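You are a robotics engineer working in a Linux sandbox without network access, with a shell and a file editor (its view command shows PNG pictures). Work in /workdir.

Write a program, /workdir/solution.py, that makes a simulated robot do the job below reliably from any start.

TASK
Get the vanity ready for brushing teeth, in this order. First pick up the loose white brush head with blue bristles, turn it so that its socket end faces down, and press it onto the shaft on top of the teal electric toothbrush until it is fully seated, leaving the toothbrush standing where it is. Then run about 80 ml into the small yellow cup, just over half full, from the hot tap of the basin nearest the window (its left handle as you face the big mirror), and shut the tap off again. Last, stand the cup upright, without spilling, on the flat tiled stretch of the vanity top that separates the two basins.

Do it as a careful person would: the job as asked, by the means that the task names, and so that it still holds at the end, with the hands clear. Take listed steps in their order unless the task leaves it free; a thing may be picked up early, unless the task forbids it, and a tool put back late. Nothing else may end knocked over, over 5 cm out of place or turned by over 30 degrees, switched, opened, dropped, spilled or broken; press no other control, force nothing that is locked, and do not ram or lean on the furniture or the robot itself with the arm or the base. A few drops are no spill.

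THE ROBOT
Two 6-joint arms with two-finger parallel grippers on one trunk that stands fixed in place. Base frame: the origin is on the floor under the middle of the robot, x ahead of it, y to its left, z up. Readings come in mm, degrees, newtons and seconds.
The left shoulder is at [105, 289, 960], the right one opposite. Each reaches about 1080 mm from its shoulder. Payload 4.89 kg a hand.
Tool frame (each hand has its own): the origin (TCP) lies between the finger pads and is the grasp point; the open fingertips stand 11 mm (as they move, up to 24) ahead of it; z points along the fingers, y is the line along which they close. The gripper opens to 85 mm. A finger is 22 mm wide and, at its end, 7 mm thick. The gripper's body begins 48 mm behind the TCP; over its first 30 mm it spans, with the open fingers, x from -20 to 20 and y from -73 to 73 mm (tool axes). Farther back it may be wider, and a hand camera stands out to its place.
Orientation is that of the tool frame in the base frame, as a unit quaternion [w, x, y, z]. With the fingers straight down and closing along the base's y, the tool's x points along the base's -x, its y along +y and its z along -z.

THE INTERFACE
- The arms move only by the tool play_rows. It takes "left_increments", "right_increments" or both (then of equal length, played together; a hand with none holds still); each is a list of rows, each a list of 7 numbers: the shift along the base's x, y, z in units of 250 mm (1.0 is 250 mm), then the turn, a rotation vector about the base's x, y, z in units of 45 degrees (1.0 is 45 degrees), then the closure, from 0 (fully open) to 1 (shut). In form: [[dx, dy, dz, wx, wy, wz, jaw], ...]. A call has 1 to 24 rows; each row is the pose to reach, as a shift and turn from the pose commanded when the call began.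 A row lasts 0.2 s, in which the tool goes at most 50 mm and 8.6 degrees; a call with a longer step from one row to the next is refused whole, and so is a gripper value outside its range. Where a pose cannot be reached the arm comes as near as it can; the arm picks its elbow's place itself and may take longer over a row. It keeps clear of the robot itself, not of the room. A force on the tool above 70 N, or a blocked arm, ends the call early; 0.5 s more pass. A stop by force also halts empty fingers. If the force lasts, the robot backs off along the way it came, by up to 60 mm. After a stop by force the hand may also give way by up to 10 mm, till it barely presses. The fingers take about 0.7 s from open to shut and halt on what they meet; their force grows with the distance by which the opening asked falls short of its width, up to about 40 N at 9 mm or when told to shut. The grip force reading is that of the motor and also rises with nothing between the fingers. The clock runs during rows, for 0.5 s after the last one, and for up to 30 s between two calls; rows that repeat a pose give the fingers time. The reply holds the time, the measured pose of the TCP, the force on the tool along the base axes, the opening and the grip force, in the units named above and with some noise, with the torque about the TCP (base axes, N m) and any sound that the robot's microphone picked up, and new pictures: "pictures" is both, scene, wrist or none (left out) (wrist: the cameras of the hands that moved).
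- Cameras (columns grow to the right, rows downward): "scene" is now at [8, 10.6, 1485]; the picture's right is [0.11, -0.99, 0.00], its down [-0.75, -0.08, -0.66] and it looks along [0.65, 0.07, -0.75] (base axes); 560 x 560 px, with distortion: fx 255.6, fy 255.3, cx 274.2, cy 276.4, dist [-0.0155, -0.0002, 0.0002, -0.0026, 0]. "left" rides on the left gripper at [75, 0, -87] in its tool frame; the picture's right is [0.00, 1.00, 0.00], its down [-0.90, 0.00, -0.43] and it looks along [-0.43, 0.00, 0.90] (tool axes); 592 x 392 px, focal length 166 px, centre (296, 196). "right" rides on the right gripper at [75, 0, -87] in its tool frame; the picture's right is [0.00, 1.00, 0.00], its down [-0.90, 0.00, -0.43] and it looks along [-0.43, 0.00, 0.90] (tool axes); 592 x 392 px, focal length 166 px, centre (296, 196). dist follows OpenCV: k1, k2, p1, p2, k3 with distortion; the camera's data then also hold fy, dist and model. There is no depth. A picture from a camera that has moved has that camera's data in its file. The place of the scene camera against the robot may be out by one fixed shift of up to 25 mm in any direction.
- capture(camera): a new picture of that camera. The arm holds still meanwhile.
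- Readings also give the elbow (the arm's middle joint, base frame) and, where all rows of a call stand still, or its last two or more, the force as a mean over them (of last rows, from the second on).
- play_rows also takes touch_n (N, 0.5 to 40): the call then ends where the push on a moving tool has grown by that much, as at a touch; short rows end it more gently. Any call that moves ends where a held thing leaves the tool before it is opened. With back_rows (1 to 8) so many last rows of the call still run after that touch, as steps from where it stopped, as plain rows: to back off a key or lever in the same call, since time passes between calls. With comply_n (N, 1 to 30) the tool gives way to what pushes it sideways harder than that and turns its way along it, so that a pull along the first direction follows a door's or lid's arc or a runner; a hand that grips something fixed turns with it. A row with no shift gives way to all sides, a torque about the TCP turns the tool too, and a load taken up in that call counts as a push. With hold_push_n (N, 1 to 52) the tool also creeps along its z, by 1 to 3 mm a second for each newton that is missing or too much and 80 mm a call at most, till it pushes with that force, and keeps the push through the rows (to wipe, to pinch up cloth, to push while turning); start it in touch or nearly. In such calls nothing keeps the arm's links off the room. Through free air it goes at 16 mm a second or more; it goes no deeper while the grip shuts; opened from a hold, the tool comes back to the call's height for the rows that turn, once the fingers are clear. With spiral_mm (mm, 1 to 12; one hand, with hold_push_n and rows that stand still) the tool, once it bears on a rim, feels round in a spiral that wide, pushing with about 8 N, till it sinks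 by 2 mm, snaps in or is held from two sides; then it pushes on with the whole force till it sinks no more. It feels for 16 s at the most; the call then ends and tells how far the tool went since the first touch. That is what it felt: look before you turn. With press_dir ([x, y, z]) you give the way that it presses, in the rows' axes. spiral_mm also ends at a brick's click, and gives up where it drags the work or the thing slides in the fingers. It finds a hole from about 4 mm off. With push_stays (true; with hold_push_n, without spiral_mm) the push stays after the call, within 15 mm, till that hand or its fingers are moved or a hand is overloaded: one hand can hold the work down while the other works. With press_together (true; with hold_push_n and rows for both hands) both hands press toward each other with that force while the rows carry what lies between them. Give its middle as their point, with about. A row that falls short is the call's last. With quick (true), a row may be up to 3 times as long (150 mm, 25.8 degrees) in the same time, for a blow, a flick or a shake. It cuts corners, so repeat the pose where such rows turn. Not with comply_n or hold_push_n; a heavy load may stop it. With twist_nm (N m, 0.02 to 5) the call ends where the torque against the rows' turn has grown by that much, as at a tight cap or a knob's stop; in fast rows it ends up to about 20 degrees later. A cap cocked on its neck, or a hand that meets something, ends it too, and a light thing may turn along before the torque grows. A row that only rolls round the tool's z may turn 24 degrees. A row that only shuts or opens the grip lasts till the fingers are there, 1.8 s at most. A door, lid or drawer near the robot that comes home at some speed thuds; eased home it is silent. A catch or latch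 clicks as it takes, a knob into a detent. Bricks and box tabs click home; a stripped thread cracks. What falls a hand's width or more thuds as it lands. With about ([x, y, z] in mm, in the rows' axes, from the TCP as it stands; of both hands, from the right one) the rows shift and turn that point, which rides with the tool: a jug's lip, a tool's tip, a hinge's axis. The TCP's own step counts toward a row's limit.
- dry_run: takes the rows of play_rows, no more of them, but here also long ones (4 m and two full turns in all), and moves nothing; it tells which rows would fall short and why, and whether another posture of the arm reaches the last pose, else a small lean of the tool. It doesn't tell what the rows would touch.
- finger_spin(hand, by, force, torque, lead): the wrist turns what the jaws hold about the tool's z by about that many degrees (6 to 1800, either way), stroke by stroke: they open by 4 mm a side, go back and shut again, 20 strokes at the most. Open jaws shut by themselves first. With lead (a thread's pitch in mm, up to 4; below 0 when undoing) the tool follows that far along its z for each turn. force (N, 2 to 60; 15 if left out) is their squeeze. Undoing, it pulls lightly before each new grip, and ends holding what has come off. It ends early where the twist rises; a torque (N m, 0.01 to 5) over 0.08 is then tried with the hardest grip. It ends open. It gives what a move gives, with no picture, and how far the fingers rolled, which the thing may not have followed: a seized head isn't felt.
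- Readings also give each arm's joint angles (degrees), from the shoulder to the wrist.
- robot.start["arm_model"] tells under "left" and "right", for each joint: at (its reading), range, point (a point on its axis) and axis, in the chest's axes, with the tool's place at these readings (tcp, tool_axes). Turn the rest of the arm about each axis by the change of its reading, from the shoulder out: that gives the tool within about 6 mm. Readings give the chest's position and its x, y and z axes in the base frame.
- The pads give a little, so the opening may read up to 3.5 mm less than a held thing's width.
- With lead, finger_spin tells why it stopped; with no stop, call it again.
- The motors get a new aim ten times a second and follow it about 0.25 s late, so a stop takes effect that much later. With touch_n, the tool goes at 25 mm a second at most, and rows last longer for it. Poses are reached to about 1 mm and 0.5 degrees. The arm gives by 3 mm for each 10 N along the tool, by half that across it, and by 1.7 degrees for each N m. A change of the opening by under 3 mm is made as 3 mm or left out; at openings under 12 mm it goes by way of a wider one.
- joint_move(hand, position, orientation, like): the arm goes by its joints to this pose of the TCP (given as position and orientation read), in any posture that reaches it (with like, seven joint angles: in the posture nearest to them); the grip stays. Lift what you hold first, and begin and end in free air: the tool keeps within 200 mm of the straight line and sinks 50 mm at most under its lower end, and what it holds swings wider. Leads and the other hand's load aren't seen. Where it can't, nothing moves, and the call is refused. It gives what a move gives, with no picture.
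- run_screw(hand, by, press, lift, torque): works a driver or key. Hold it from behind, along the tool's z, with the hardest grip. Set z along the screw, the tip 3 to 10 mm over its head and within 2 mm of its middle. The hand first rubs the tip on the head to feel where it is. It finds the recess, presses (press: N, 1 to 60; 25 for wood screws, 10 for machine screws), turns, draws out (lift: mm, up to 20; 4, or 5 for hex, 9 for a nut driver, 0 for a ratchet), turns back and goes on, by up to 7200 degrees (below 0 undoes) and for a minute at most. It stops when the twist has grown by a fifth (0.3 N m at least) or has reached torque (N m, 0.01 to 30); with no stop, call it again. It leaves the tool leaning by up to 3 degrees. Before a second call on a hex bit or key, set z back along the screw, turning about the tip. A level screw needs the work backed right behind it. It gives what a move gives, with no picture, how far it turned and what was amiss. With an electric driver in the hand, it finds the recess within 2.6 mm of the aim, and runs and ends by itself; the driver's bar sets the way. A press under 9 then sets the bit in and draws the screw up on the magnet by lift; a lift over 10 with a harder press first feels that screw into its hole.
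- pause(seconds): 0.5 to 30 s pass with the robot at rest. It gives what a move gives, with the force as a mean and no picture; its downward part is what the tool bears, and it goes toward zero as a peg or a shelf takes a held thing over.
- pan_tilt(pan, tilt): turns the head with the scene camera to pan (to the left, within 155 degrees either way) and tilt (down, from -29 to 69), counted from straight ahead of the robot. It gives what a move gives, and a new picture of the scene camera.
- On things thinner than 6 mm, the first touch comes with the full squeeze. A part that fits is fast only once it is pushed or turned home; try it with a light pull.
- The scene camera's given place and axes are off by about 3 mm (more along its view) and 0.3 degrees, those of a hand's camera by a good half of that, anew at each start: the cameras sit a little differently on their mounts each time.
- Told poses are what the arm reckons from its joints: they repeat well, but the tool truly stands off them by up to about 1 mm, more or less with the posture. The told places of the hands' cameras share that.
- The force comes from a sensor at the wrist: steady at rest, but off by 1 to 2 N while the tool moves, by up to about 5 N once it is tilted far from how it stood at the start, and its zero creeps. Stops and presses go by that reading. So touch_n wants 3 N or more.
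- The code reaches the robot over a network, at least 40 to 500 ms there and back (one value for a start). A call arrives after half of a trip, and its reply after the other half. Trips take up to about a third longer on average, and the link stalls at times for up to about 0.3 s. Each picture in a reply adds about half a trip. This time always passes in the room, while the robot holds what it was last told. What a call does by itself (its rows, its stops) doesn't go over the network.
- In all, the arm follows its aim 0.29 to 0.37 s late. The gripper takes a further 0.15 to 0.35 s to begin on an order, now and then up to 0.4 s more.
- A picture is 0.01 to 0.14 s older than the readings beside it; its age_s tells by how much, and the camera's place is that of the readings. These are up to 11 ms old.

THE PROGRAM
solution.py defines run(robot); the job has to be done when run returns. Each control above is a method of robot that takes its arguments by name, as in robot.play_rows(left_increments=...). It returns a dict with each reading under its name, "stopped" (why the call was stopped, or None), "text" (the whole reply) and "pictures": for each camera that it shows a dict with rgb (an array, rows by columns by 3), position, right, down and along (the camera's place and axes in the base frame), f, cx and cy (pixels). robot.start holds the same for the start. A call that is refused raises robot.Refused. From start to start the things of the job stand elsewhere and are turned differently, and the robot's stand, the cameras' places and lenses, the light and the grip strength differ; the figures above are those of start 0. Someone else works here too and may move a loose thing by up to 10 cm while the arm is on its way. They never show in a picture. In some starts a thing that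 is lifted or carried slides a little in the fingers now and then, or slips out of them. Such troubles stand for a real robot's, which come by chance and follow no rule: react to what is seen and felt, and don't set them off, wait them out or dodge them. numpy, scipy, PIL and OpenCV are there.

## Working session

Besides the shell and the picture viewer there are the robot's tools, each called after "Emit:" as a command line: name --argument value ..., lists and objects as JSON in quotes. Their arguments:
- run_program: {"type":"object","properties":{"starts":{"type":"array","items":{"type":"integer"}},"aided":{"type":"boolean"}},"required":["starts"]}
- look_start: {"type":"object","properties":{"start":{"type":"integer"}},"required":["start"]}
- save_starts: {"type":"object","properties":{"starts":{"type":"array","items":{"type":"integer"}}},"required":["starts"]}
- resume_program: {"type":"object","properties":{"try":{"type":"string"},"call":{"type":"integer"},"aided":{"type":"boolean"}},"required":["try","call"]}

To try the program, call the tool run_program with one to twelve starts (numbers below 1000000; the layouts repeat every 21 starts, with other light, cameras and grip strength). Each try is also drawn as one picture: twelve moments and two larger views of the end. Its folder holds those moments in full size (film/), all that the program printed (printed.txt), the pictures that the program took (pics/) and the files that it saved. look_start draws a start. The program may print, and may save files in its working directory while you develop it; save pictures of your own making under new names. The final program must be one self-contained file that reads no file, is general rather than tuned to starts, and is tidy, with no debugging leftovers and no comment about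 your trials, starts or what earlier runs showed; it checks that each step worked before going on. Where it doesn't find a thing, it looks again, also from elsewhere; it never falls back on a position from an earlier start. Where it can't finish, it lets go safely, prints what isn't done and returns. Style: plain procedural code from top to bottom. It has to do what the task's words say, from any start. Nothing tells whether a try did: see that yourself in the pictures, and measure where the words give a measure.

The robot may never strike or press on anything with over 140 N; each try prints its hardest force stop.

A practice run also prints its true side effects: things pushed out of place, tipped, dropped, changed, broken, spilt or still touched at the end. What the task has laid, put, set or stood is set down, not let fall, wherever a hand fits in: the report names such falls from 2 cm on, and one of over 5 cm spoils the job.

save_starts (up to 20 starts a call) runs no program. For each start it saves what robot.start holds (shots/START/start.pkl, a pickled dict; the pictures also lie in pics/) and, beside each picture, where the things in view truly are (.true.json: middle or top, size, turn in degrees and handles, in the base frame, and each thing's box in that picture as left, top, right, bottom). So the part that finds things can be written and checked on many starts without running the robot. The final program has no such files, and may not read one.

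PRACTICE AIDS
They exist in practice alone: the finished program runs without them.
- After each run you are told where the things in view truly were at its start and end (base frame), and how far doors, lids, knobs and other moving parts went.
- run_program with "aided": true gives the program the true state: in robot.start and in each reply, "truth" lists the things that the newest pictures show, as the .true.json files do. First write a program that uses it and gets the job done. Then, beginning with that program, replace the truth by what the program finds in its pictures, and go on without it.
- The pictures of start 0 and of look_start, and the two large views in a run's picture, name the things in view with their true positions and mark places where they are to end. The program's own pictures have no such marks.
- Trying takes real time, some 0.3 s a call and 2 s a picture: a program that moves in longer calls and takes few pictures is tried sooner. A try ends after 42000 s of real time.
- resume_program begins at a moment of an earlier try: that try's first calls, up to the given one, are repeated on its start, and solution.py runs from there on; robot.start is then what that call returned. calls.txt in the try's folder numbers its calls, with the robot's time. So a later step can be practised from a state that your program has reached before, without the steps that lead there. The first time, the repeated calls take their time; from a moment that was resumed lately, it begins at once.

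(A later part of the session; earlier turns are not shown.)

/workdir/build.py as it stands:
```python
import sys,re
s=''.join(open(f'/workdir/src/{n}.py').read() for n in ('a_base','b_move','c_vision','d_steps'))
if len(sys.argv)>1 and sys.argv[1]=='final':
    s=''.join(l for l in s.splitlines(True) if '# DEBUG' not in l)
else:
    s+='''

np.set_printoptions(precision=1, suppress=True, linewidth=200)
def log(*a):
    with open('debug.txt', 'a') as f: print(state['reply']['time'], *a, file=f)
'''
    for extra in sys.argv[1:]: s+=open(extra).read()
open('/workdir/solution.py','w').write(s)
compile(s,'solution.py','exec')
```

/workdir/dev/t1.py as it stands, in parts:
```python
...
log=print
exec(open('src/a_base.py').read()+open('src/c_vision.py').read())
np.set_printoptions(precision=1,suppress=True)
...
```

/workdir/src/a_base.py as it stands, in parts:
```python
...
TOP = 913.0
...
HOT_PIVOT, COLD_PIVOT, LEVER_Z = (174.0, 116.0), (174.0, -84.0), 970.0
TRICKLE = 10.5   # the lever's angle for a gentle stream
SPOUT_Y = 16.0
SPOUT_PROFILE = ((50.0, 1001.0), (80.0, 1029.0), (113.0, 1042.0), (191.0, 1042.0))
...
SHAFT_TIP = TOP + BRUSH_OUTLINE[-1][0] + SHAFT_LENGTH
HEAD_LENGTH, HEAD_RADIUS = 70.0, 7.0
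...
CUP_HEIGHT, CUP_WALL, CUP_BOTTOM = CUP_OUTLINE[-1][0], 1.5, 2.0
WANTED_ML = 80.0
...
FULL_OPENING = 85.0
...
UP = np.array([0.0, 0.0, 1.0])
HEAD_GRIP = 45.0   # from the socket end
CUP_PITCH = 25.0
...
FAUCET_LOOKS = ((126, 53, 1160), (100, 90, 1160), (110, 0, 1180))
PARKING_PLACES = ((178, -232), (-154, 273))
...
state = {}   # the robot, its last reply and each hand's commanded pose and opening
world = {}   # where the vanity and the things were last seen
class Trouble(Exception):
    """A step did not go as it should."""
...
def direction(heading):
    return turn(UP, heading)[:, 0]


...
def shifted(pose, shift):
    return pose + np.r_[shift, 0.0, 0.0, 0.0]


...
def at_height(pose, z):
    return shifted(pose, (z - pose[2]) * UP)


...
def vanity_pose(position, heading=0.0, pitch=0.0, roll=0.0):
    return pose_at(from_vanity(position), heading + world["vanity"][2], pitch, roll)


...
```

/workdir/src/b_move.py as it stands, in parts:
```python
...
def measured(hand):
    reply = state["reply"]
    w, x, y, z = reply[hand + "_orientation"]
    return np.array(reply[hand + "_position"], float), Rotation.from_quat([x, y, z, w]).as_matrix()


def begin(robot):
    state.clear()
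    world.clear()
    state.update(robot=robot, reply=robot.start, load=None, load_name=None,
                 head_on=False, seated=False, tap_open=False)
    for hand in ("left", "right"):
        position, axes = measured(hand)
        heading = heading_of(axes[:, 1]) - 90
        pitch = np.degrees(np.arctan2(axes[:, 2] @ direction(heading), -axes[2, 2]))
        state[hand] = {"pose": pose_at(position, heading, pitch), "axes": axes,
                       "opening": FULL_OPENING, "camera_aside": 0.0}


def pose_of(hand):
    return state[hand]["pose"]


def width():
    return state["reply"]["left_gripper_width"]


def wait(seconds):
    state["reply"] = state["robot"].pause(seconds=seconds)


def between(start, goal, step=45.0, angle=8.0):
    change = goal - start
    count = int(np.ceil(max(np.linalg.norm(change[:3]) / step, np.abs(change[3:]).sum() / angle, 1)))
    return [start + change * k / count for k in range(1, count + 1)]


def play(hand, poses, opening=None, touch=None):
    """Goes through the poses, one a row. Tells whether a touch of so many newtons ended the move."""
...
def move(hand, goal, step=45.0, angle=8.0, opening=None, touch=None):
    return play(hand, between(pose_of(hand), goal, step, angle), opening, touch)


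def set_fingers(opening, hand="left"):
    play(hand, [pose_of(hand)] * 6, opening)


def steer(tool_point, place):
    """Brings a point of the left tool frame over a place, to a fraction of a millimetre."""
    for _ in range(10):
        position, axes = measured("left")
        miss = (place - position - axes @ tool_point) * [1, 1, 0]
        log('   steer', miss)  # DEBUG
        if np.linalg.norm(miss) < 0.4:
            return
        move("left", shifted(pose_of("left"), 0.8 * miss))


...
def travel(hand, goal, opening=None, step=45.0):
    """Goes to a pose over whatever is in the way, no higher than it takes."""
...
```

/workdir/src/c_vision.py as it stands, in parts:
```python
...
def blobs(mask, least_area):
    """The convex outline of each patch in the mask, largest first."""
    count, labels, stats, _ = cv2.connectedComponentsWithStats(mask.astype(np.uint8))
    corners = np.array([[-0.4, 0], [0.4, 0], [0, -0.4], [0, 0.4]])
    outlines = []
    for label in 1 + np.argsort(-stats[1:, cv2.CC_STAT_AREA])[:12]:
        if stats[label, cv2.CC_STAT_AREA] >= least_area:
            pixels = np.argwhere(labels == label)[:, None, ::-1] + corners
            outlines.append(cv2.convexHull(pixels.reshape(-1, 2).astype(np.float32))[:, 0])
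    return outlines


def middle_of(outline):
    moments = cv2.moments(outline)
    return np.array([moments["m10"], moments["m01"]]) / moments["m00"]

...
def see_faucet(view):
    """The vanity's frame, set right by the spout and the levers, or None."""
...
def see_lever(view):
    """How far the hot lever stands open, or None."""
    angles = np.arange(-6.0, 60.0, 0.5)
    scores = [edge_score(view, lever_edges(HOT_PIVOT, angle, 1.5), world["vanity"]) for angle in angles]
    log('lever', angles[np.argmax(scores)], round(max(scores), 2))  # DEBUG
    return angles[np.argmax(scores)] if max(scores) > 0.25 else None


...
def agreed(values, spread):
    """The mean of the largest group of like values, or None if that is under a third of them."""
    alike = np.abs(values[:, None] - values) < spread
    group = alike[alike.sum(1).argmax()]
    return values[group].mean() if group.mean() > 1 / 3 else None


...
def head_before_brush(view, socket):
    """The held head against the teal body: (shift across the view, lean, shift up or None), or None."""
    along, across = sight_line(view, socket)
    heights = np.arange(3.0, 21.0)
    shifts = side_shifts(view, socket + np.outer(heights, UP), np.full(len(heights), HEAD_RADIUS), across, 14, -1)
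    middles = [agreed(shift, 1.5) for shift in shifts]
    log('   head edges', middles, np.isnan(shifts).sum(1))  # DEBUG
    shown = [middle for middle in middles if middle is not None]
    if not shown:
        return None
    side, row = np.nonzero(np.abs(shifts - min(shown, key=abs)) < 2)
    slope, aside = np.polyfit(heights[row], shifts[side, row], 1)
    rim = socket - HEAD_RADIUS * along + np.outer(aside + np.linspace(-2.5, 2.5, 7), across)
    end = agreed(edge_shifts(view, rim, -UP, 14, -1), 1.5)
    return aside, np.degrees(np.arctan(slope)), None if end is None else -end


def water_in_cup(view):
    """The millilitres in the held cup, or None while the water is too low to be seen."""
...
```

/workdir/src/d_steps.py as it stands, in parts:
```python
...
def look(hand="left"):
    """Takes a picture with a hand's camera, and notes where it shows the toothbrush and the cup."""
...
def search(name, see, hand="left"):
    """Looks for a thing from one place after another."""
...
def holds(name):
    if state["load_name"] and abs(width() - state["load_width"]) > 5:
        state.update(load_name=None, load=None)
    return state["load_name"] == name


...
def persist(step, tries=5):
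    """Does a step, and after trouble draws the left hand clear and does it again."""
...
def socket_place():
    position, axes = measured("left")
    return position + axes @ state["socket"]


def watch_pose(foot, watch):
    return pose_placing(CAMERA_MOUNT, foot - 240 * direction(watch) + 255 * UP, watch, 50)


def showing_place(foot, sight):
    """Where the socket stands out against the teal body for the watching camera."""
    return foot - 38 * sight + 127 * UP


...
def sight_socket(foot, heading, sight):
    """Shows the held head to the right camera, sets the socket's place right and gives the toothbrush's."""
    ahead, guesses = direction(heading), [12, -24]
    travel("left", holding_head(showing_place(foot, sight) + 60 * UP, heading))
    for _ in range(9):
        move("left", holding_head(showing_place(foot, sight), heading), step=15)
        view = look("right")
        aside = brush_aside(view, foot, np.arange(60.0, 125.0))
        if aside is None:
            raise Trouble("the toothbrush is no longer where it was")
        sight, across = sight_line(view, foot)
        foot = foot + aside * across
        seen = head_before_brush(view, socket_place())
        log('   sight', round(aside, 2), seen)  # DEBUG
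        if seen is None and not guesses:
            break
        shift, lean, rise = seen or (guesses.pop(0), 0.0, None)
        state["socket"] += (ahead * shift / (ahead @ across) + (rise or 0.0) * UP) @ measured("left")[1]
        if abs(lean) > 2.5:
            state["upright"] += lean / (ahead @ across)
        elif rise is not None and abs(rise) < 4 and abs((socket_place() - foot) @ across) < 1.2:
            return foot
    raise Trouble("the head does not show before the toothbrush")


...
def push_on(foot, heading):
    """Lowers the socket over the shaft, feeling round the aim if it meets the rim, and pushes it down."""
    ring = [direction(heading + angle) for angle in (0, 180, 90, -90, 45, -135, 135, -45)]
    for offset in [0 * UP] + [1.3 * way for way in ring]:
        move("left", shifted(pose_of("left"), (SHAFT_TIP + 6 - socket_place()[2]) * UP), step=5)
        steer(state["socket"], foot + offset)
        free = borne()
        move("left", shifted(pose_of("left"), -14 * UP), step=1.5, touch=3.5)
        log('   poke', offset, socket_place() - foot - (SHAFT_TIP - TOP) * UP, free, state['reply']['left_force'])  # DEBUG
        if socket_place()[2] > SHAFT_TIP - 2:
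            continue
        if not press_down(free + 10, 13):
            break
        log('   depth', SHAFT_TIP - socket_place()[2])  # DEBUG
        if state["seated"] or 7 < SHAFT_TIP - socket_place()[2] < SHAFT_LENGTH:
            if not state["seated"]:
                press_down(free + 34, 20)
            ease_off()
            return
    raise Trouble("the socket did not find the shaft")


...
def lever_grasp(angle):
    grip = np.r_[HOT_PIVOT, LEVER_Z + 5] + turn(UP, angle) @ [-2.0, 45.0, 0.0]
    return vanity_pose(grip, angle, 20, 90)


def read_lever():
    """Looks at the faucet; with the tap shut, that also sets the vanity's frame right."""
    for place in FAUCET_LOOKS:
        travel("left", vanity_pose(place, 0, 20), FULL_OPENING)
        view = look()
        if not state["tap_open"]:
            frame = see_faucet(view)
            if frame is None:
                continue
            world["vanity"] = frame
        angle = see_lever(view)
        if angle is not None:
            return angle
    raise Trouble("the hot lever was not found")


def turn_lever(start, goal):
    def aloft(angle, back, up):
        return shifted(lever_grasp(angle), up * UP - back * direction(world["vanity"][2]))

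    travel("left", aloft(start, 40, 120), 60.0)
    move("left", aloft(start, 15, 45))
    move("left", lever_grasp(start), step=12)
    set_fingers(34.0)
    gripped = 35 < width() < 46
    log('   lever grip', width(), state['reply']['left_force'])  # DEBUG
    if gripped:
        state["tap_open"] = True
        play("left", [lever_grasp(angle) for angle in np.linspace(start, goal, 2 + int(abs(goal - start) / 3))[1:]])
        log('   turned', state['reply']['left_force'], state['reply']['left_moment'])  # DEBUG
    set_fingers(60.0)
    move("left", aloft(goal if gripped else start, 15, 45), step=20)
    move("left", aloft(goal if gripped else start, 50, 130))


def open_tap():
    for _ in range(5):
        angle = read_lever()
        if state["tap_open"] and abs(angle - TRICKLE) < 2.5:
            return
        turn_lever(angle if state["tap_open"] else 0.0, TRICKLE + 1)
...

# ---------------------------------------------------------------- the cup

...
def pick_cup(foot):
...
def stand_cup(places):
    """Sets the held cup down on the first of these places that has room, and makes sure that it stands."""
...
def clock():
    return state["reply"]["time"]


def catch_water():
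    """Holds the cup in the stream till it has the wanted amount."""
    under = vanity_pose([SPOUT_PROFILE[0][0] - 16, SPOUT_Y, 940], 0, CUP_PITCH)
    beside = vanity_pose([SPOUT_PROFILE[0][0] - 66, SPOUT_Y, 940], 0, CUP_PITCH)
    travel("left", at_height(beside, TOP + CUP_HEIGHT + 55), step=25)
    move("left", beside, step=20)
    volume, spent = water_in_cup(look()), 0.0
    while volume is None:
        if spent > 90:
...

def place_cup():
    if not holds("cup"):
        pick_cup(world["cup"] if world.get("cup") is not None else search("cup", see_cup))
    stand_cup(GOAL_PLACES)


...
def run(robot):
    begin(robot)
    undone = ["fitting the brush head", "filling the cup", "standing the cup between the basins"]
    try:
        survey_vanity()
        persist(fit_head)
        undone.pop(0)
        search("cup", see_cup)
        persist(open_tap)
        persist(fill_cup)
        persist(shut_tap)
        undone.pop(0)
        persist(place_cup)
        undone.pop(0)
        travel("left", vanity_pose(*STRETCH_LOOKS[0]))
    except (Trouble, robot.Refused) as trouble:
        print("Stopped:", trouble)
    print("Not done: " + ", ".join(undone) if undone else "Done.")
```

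```bash
cd /workdir && python - <<'EOF'
p='src/c_vision.py'; s=open(p).read()
a=s.index('    middles = [agreed(shift, 1.5)'); b=s.index('    rim = socket - HEAD_RADIUS')
s=s[:a]+'''    lines = []
    for shift in shifts:
        good = np.abs(shift - (agreed(shift, 1.5) or 0.0)) < 2
        if good.mean() > 0.7:
            lines.append(np.polyfit(heights[good], shift[good], 1))
    log('   head edges', lines, np.isnan(shifts).sum(1))  # DEBUG
    if not lines:
        return None
    nearest = min(lines, key=lambda line: abs(line[1]))
    slope, aside = np.mean([line for line in lines if abs(line[1] - nearest[1]) < 2.5], axis=0)
'''+s[b:]
open(p,'w').write(s)

p='src/a_base.py'; s=open(p).read()
s=s.replace('HEAD_GRIP = 45.0','HEAD_GRIP = 42.0').replace('TRICKLE = 10.5 ','TRICKLE = 10.0 ')
open(p,'w').write(s)

p='src/b_move.py'; s=open(p).read()
s=s.replace("head_on=False, seated=False, tap_open=False)","head_on=False, seated=False, tap_open=False, trickle=TRICKLE, lever_lag=0.0)")
open(p,'w').write(s)

p='src/d_steps.py'; s=open(p).read()
s=s.replace("foot - 240 * direction(watch) + 255 * UP","foot - 240 * direction(watch) + 275 * UP")
s=s.replace("foot - 38 * sight + 127 * UP","foot - 45 * sight + 116 * UP")
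s=s.replace("np.arange(60.0, 125.0)","np.arange(25.0, 76.0)")
s=s.replace("if socket_place()[2] > SHAFT_TIP - 2:","if socket_place()[2] > SHAFT_TIP - 3:")
s=s.replace('''    position, axes = measured("left")
    socket = (np.r_[lie[:2], TOP + HEAD_RADIUS] - shifted(grasp, UP)[:3]) @ axes * [1, 0, 1]
''','''    set_fingers(0.0)
    if width() > 16.5:   # a finger has caught the bristles
        set_fingers(32.0)
        move("left", shifted(pose_of("left"), -5 * direction(lie[2])))
    axes = measured("left")[1]
    socket = (np.r_[lie[:2], TOP + HEAD_RADIUS] - shifted(grasp, UP)[:3]) @ axes * [1, 0, 1]
''')
a=s.index('def read_lever'); b=s.index('# ---------------------------------------------------------------- the cup')
s=s[:a]+'''def read_lever():
    """How far the hot lever stands open. While it is untouched, the look sets the vanity's frame right."""
    for place in FAUCET_LOOKS:
        travel("left", vanity_pose(place, 0, 20), FULL_OPENING)
        view = look()
        if "lever_zero" not in world:
            frame = see_faucet(view)
            if frame is None:
                continue
            world["vanity"] = frame
        angle = see_lever(view)
        if angle is not None:
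            return angle - world.setdefault("lever_zero", np.clip(angle, -3, 3))
    raise Trouble("the hot lever was not found")


def turn_lever(start, goal):
    """Turns the hot lever, allowing for how far it has lagged behind the hand. Gives its new angle."""
    def aloft(angle, back, up):
        return shifted(lever_grasp(angle), up * UP - back * direction(world["vanity"][2]))

    start, goal = start + state["lever_lag"], goal + state["lever_lag"]
    travel("left", aloft(start, 40, 120), 60.0)
    move("left", aloft(start, 15, 45))
    move("left", lever_grasp(start), step=12)
    set_fingers(34.0)
    log('   lever grip', start, goal, width(), state['reply']['left_force'])  # DEBUG
    if not 35 < width() < 46:
        raise Trouble("the fingers did not close on the hot lever")
    state["tap_open"] = True
    play("left", [lever_grasp(angle) for angle in np.linspace(start, goal, 2 + int(abs(goal - start) / 3))[1:]])
    log('   turned', state['reply']['left_force'], state['reply']['left_moment'])  # DEBUG
    set_fingers(60.0)
    move("left", aloft(goal, 15, 45), step=20)
    move("left", aloft(goal, 50, 130))
    angle = read_lever()
    state["lever_lag"] = np.clip(goal - angle, -8, 8)
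    return angle


def open_tap():
    angle = read_lever()
    for _ in range(4):
        if -2.5 < angle - state["trickle"] < 3.5:
            return
        angle = turn_lever(angle, state["trickle"])
    raise Trouble("the hot tap does not open as far as it should")


def shut_tap():
    angle = read_lever()
    for _ in range(3):
        angle = turn_lever(angle, -4.0)
        if angle < 2:
            state["tap_open"] = False
            return
    raise Trouble("the hot tap does not shut")


'''+s[b:]
a=s.index('def catch_water'); b=s.index('def place_cup')
s=s[:a]+'''def weigh_stream(amount):
    """Waits with the cup in the stream till it has gained about so many ml. Gives the flow in ml a second."""
    began, times, weights = clock() - 0.6, [], []
    while True:
        wait(1.0)
        times.append(clock() - began)
        weights.append(-state["reply"]["left_mean force"][2] * 1000 / 9.81)
        flow = np.polyfit(times, weights, 1)[0] if len(times) > 3 else None
        log('   t', round(times[-1], 1), round(weights[-1], 1), flow)  # DEBUG
        if flow is not None and (flow * (times[-1] + 1) > amount or times[-1] > 12 and flow < 1.2):
            return flow


def catch_water():
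    """Holds the cup in the stream, at last in short dips, till it is full enough. Gives what it holds."""
    under = vanity_pose([SPOUT_PROFILE[0][0] - 16, SPOUT_Y, 940], 0, CUP_PITCH)
    beside = vanity_pose([SPOUT_PROFILE[0][0] - 66, SPOUT_Y, 940], 0, CUP_PITCH)
    travel("left", at_height(beside, TOP + CUP_HEIGHT + 55), step=25)
    move("left", beside, step=20)
    volume = water_in_cup(look())
    if volume is None and not state.get("flow"):
        move("left", under, step=15)
        state["flow"] = weigh_stream(60)
        move("left", beside, step=15)
    for _ in range(16):
        wait(1.0)
        volume = water_in_cup(look())
        log('volume', volume, 'flow', state['flow'])  # DEBUG
        if state["flow"] < 1.2 or (volume or 0) > WANTED_ML - 3:
            break
        seconds = (14 if volume is None else 0.9 * (WANTED_ML - volume)) / state["flow"]
        stay = [under] * int(np.clip((seconds - 0.5) / 0.2, 0, 16))
        play("left", between(beside, under, 13) + stay + between(under, beside, 13))
    move("left", at_height(beside, TOP + CUP_HEIGHT + 55), step=15)
    return volume or 0.0


def fill_cup():
    if not holds("cup"):
        open_tap()
        pick_cup(world["cup"] if world.get("cup") is not None else search("cup", see_cup))
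    state["volume"] = catch_water()
    stand_cup(PARKING_PLACES)
    if state["volume"] < WANTED_ML - 10:
        state.update(trickle=state["trickle"] + 4, flow=None)
        raise Trouble("too little water comes into the cup")
    print("The cup holds about %.0f ml." % state["volume"])


'''+s[b:]
s=s.replace("        persist(open_tap)\n","")
open(p,'w').write(s)
EOF
python build.py; python dev/t5.py | grep -v holder | awk '{print}' | cut -c1-110 | sed -n '1,30p'
```

```text
0 032_right 0.26 0.57 head [-2.57, -0.23, 0.67] [-2.49, -0.54, 0.67] []
0 034_right 0.27 0.54 head [-0.25, 0.23, 1.54] [-0.25, 0.24, 1.54] []
1 031_right -0.24 -0.37 head [5.2, -4.2, 2.46] [5.28, -4.56, 2.46] []
1 033_right -0.43 -0.44 head [12.51, -5.61, None] [12.63, -6.28, 2.91] []
1 035_right -0.48 -0.52 head [12.11, -4.52, None] [12.26, -5.29, 3.0] []
21 067_right 1.76 1.89 head [0.01, -0.27, -0.7] [-0.32, 0.25, -0.68] []
2 035_right 1.23 1.31 head [-0.46, 0.69, 3.54] [-0.38, 0.24, 3.54] []
3 028_right None 0.94 head [-4.46, 0.78, None] None []
3 032_right None 1.36 head [-0.99, 0.08, -2.29] [-0.98, 0.03, -2.29] []
3 039_right None 1.37 head [-0.5, 0.14, -2.6] [-0.46, -0.03, -2.61] []
4 029_right -1.07 -0.72 head [-11.22, 4.44, None] None []
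4 033_right -1.1 -1.27 head [-3.44, 0.16, 11.72] [-5.22, 6.27, 12.06] []
4 035_right -1.16 -1.27 head [-0.26, -0.07, 9.79] [1.75, -6.04, 9.96] []
5 032_right 1.32 1.19 head [0.75, -0.62, 3.87] [0.72, -0.43, 3.87] []
8 048_right 2.31 2.24 head [-0.13, 1.59, -1.8] [-0.07, 1.31, -1.8] []
9 037_right 1.69 2.07 head [-0.58, 0.07, None] [-0.57, 0.0, -14.07] []
9 039_right 1.7 2.07 head [-0.57, 0.05, None] [-0.56, 0.01, -14.09] []
10 032_right None 0.23 head [-2.12, 0.79, -2.93] [-2.02, 0.29, -2.93] []
10 039_right None 0.1 head [-1.97, -0.87, -4.28] [-1.97, -0.85, -4.29] []
10 047_right None -0.02 head [-1.74, -0.21, -3.67] [-1.7, -0.4, -3.67] []
11 038_right 0.12 0.25 head [5.35, -3.06, None] None []
11 042_right -0.07 0.28 head [-0.97, -0.32, -0.78] [-0.86, -0.7, -0.78] []
14 028_right 2.14 2.38 head [-9.0, 9.59, None] None []
14 032_right 2.1 2.18 head [-0.04, -0.06, -3.03] [-0.03, -0.11, -3.02] []
```

```bash
cd /workdir && python - <<'EOF'
p='src/d_steps.py'; s=open(p).read()
s=s.replace('''        if abs(lean) > 2.5:
            state["upright"] += lean / (ahead @ across)
        elif rise is not None and abs(rise) < 4 and abs((socket_place() - foot) @ across) < 1.2:
            return foot
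''','''        if rise is None or abs(rise) > 4:
            continue
        if abs(lean) > 2.5:
            state["upright"] += lean / (ahead @ across)
        elif abs((socket_place() - foot) @ across) < 1.2:
            return foot
''')
open(p,'w').write(s)
EOF
python build.py; cat > dev/dbg.sh <<'EOF'
#!/bin/bash
# usage: dbg.sh run start [pattern]
grep -E "${3:-.}" /workdir/runs/$1_start$2/debug.txt | grep -v "steer\|room\|  teal\|  yellow" | sed 's/np.float64//g; s/stopped in row.*asked; the commanded pose[^[]*//' | sed -E 's/([0-9]\.[0-9]{2})[0-9]+/\1/g' | cut -c1-170
EOF
chmod +x dev/dbg.sh
```

```text
(no output)
```

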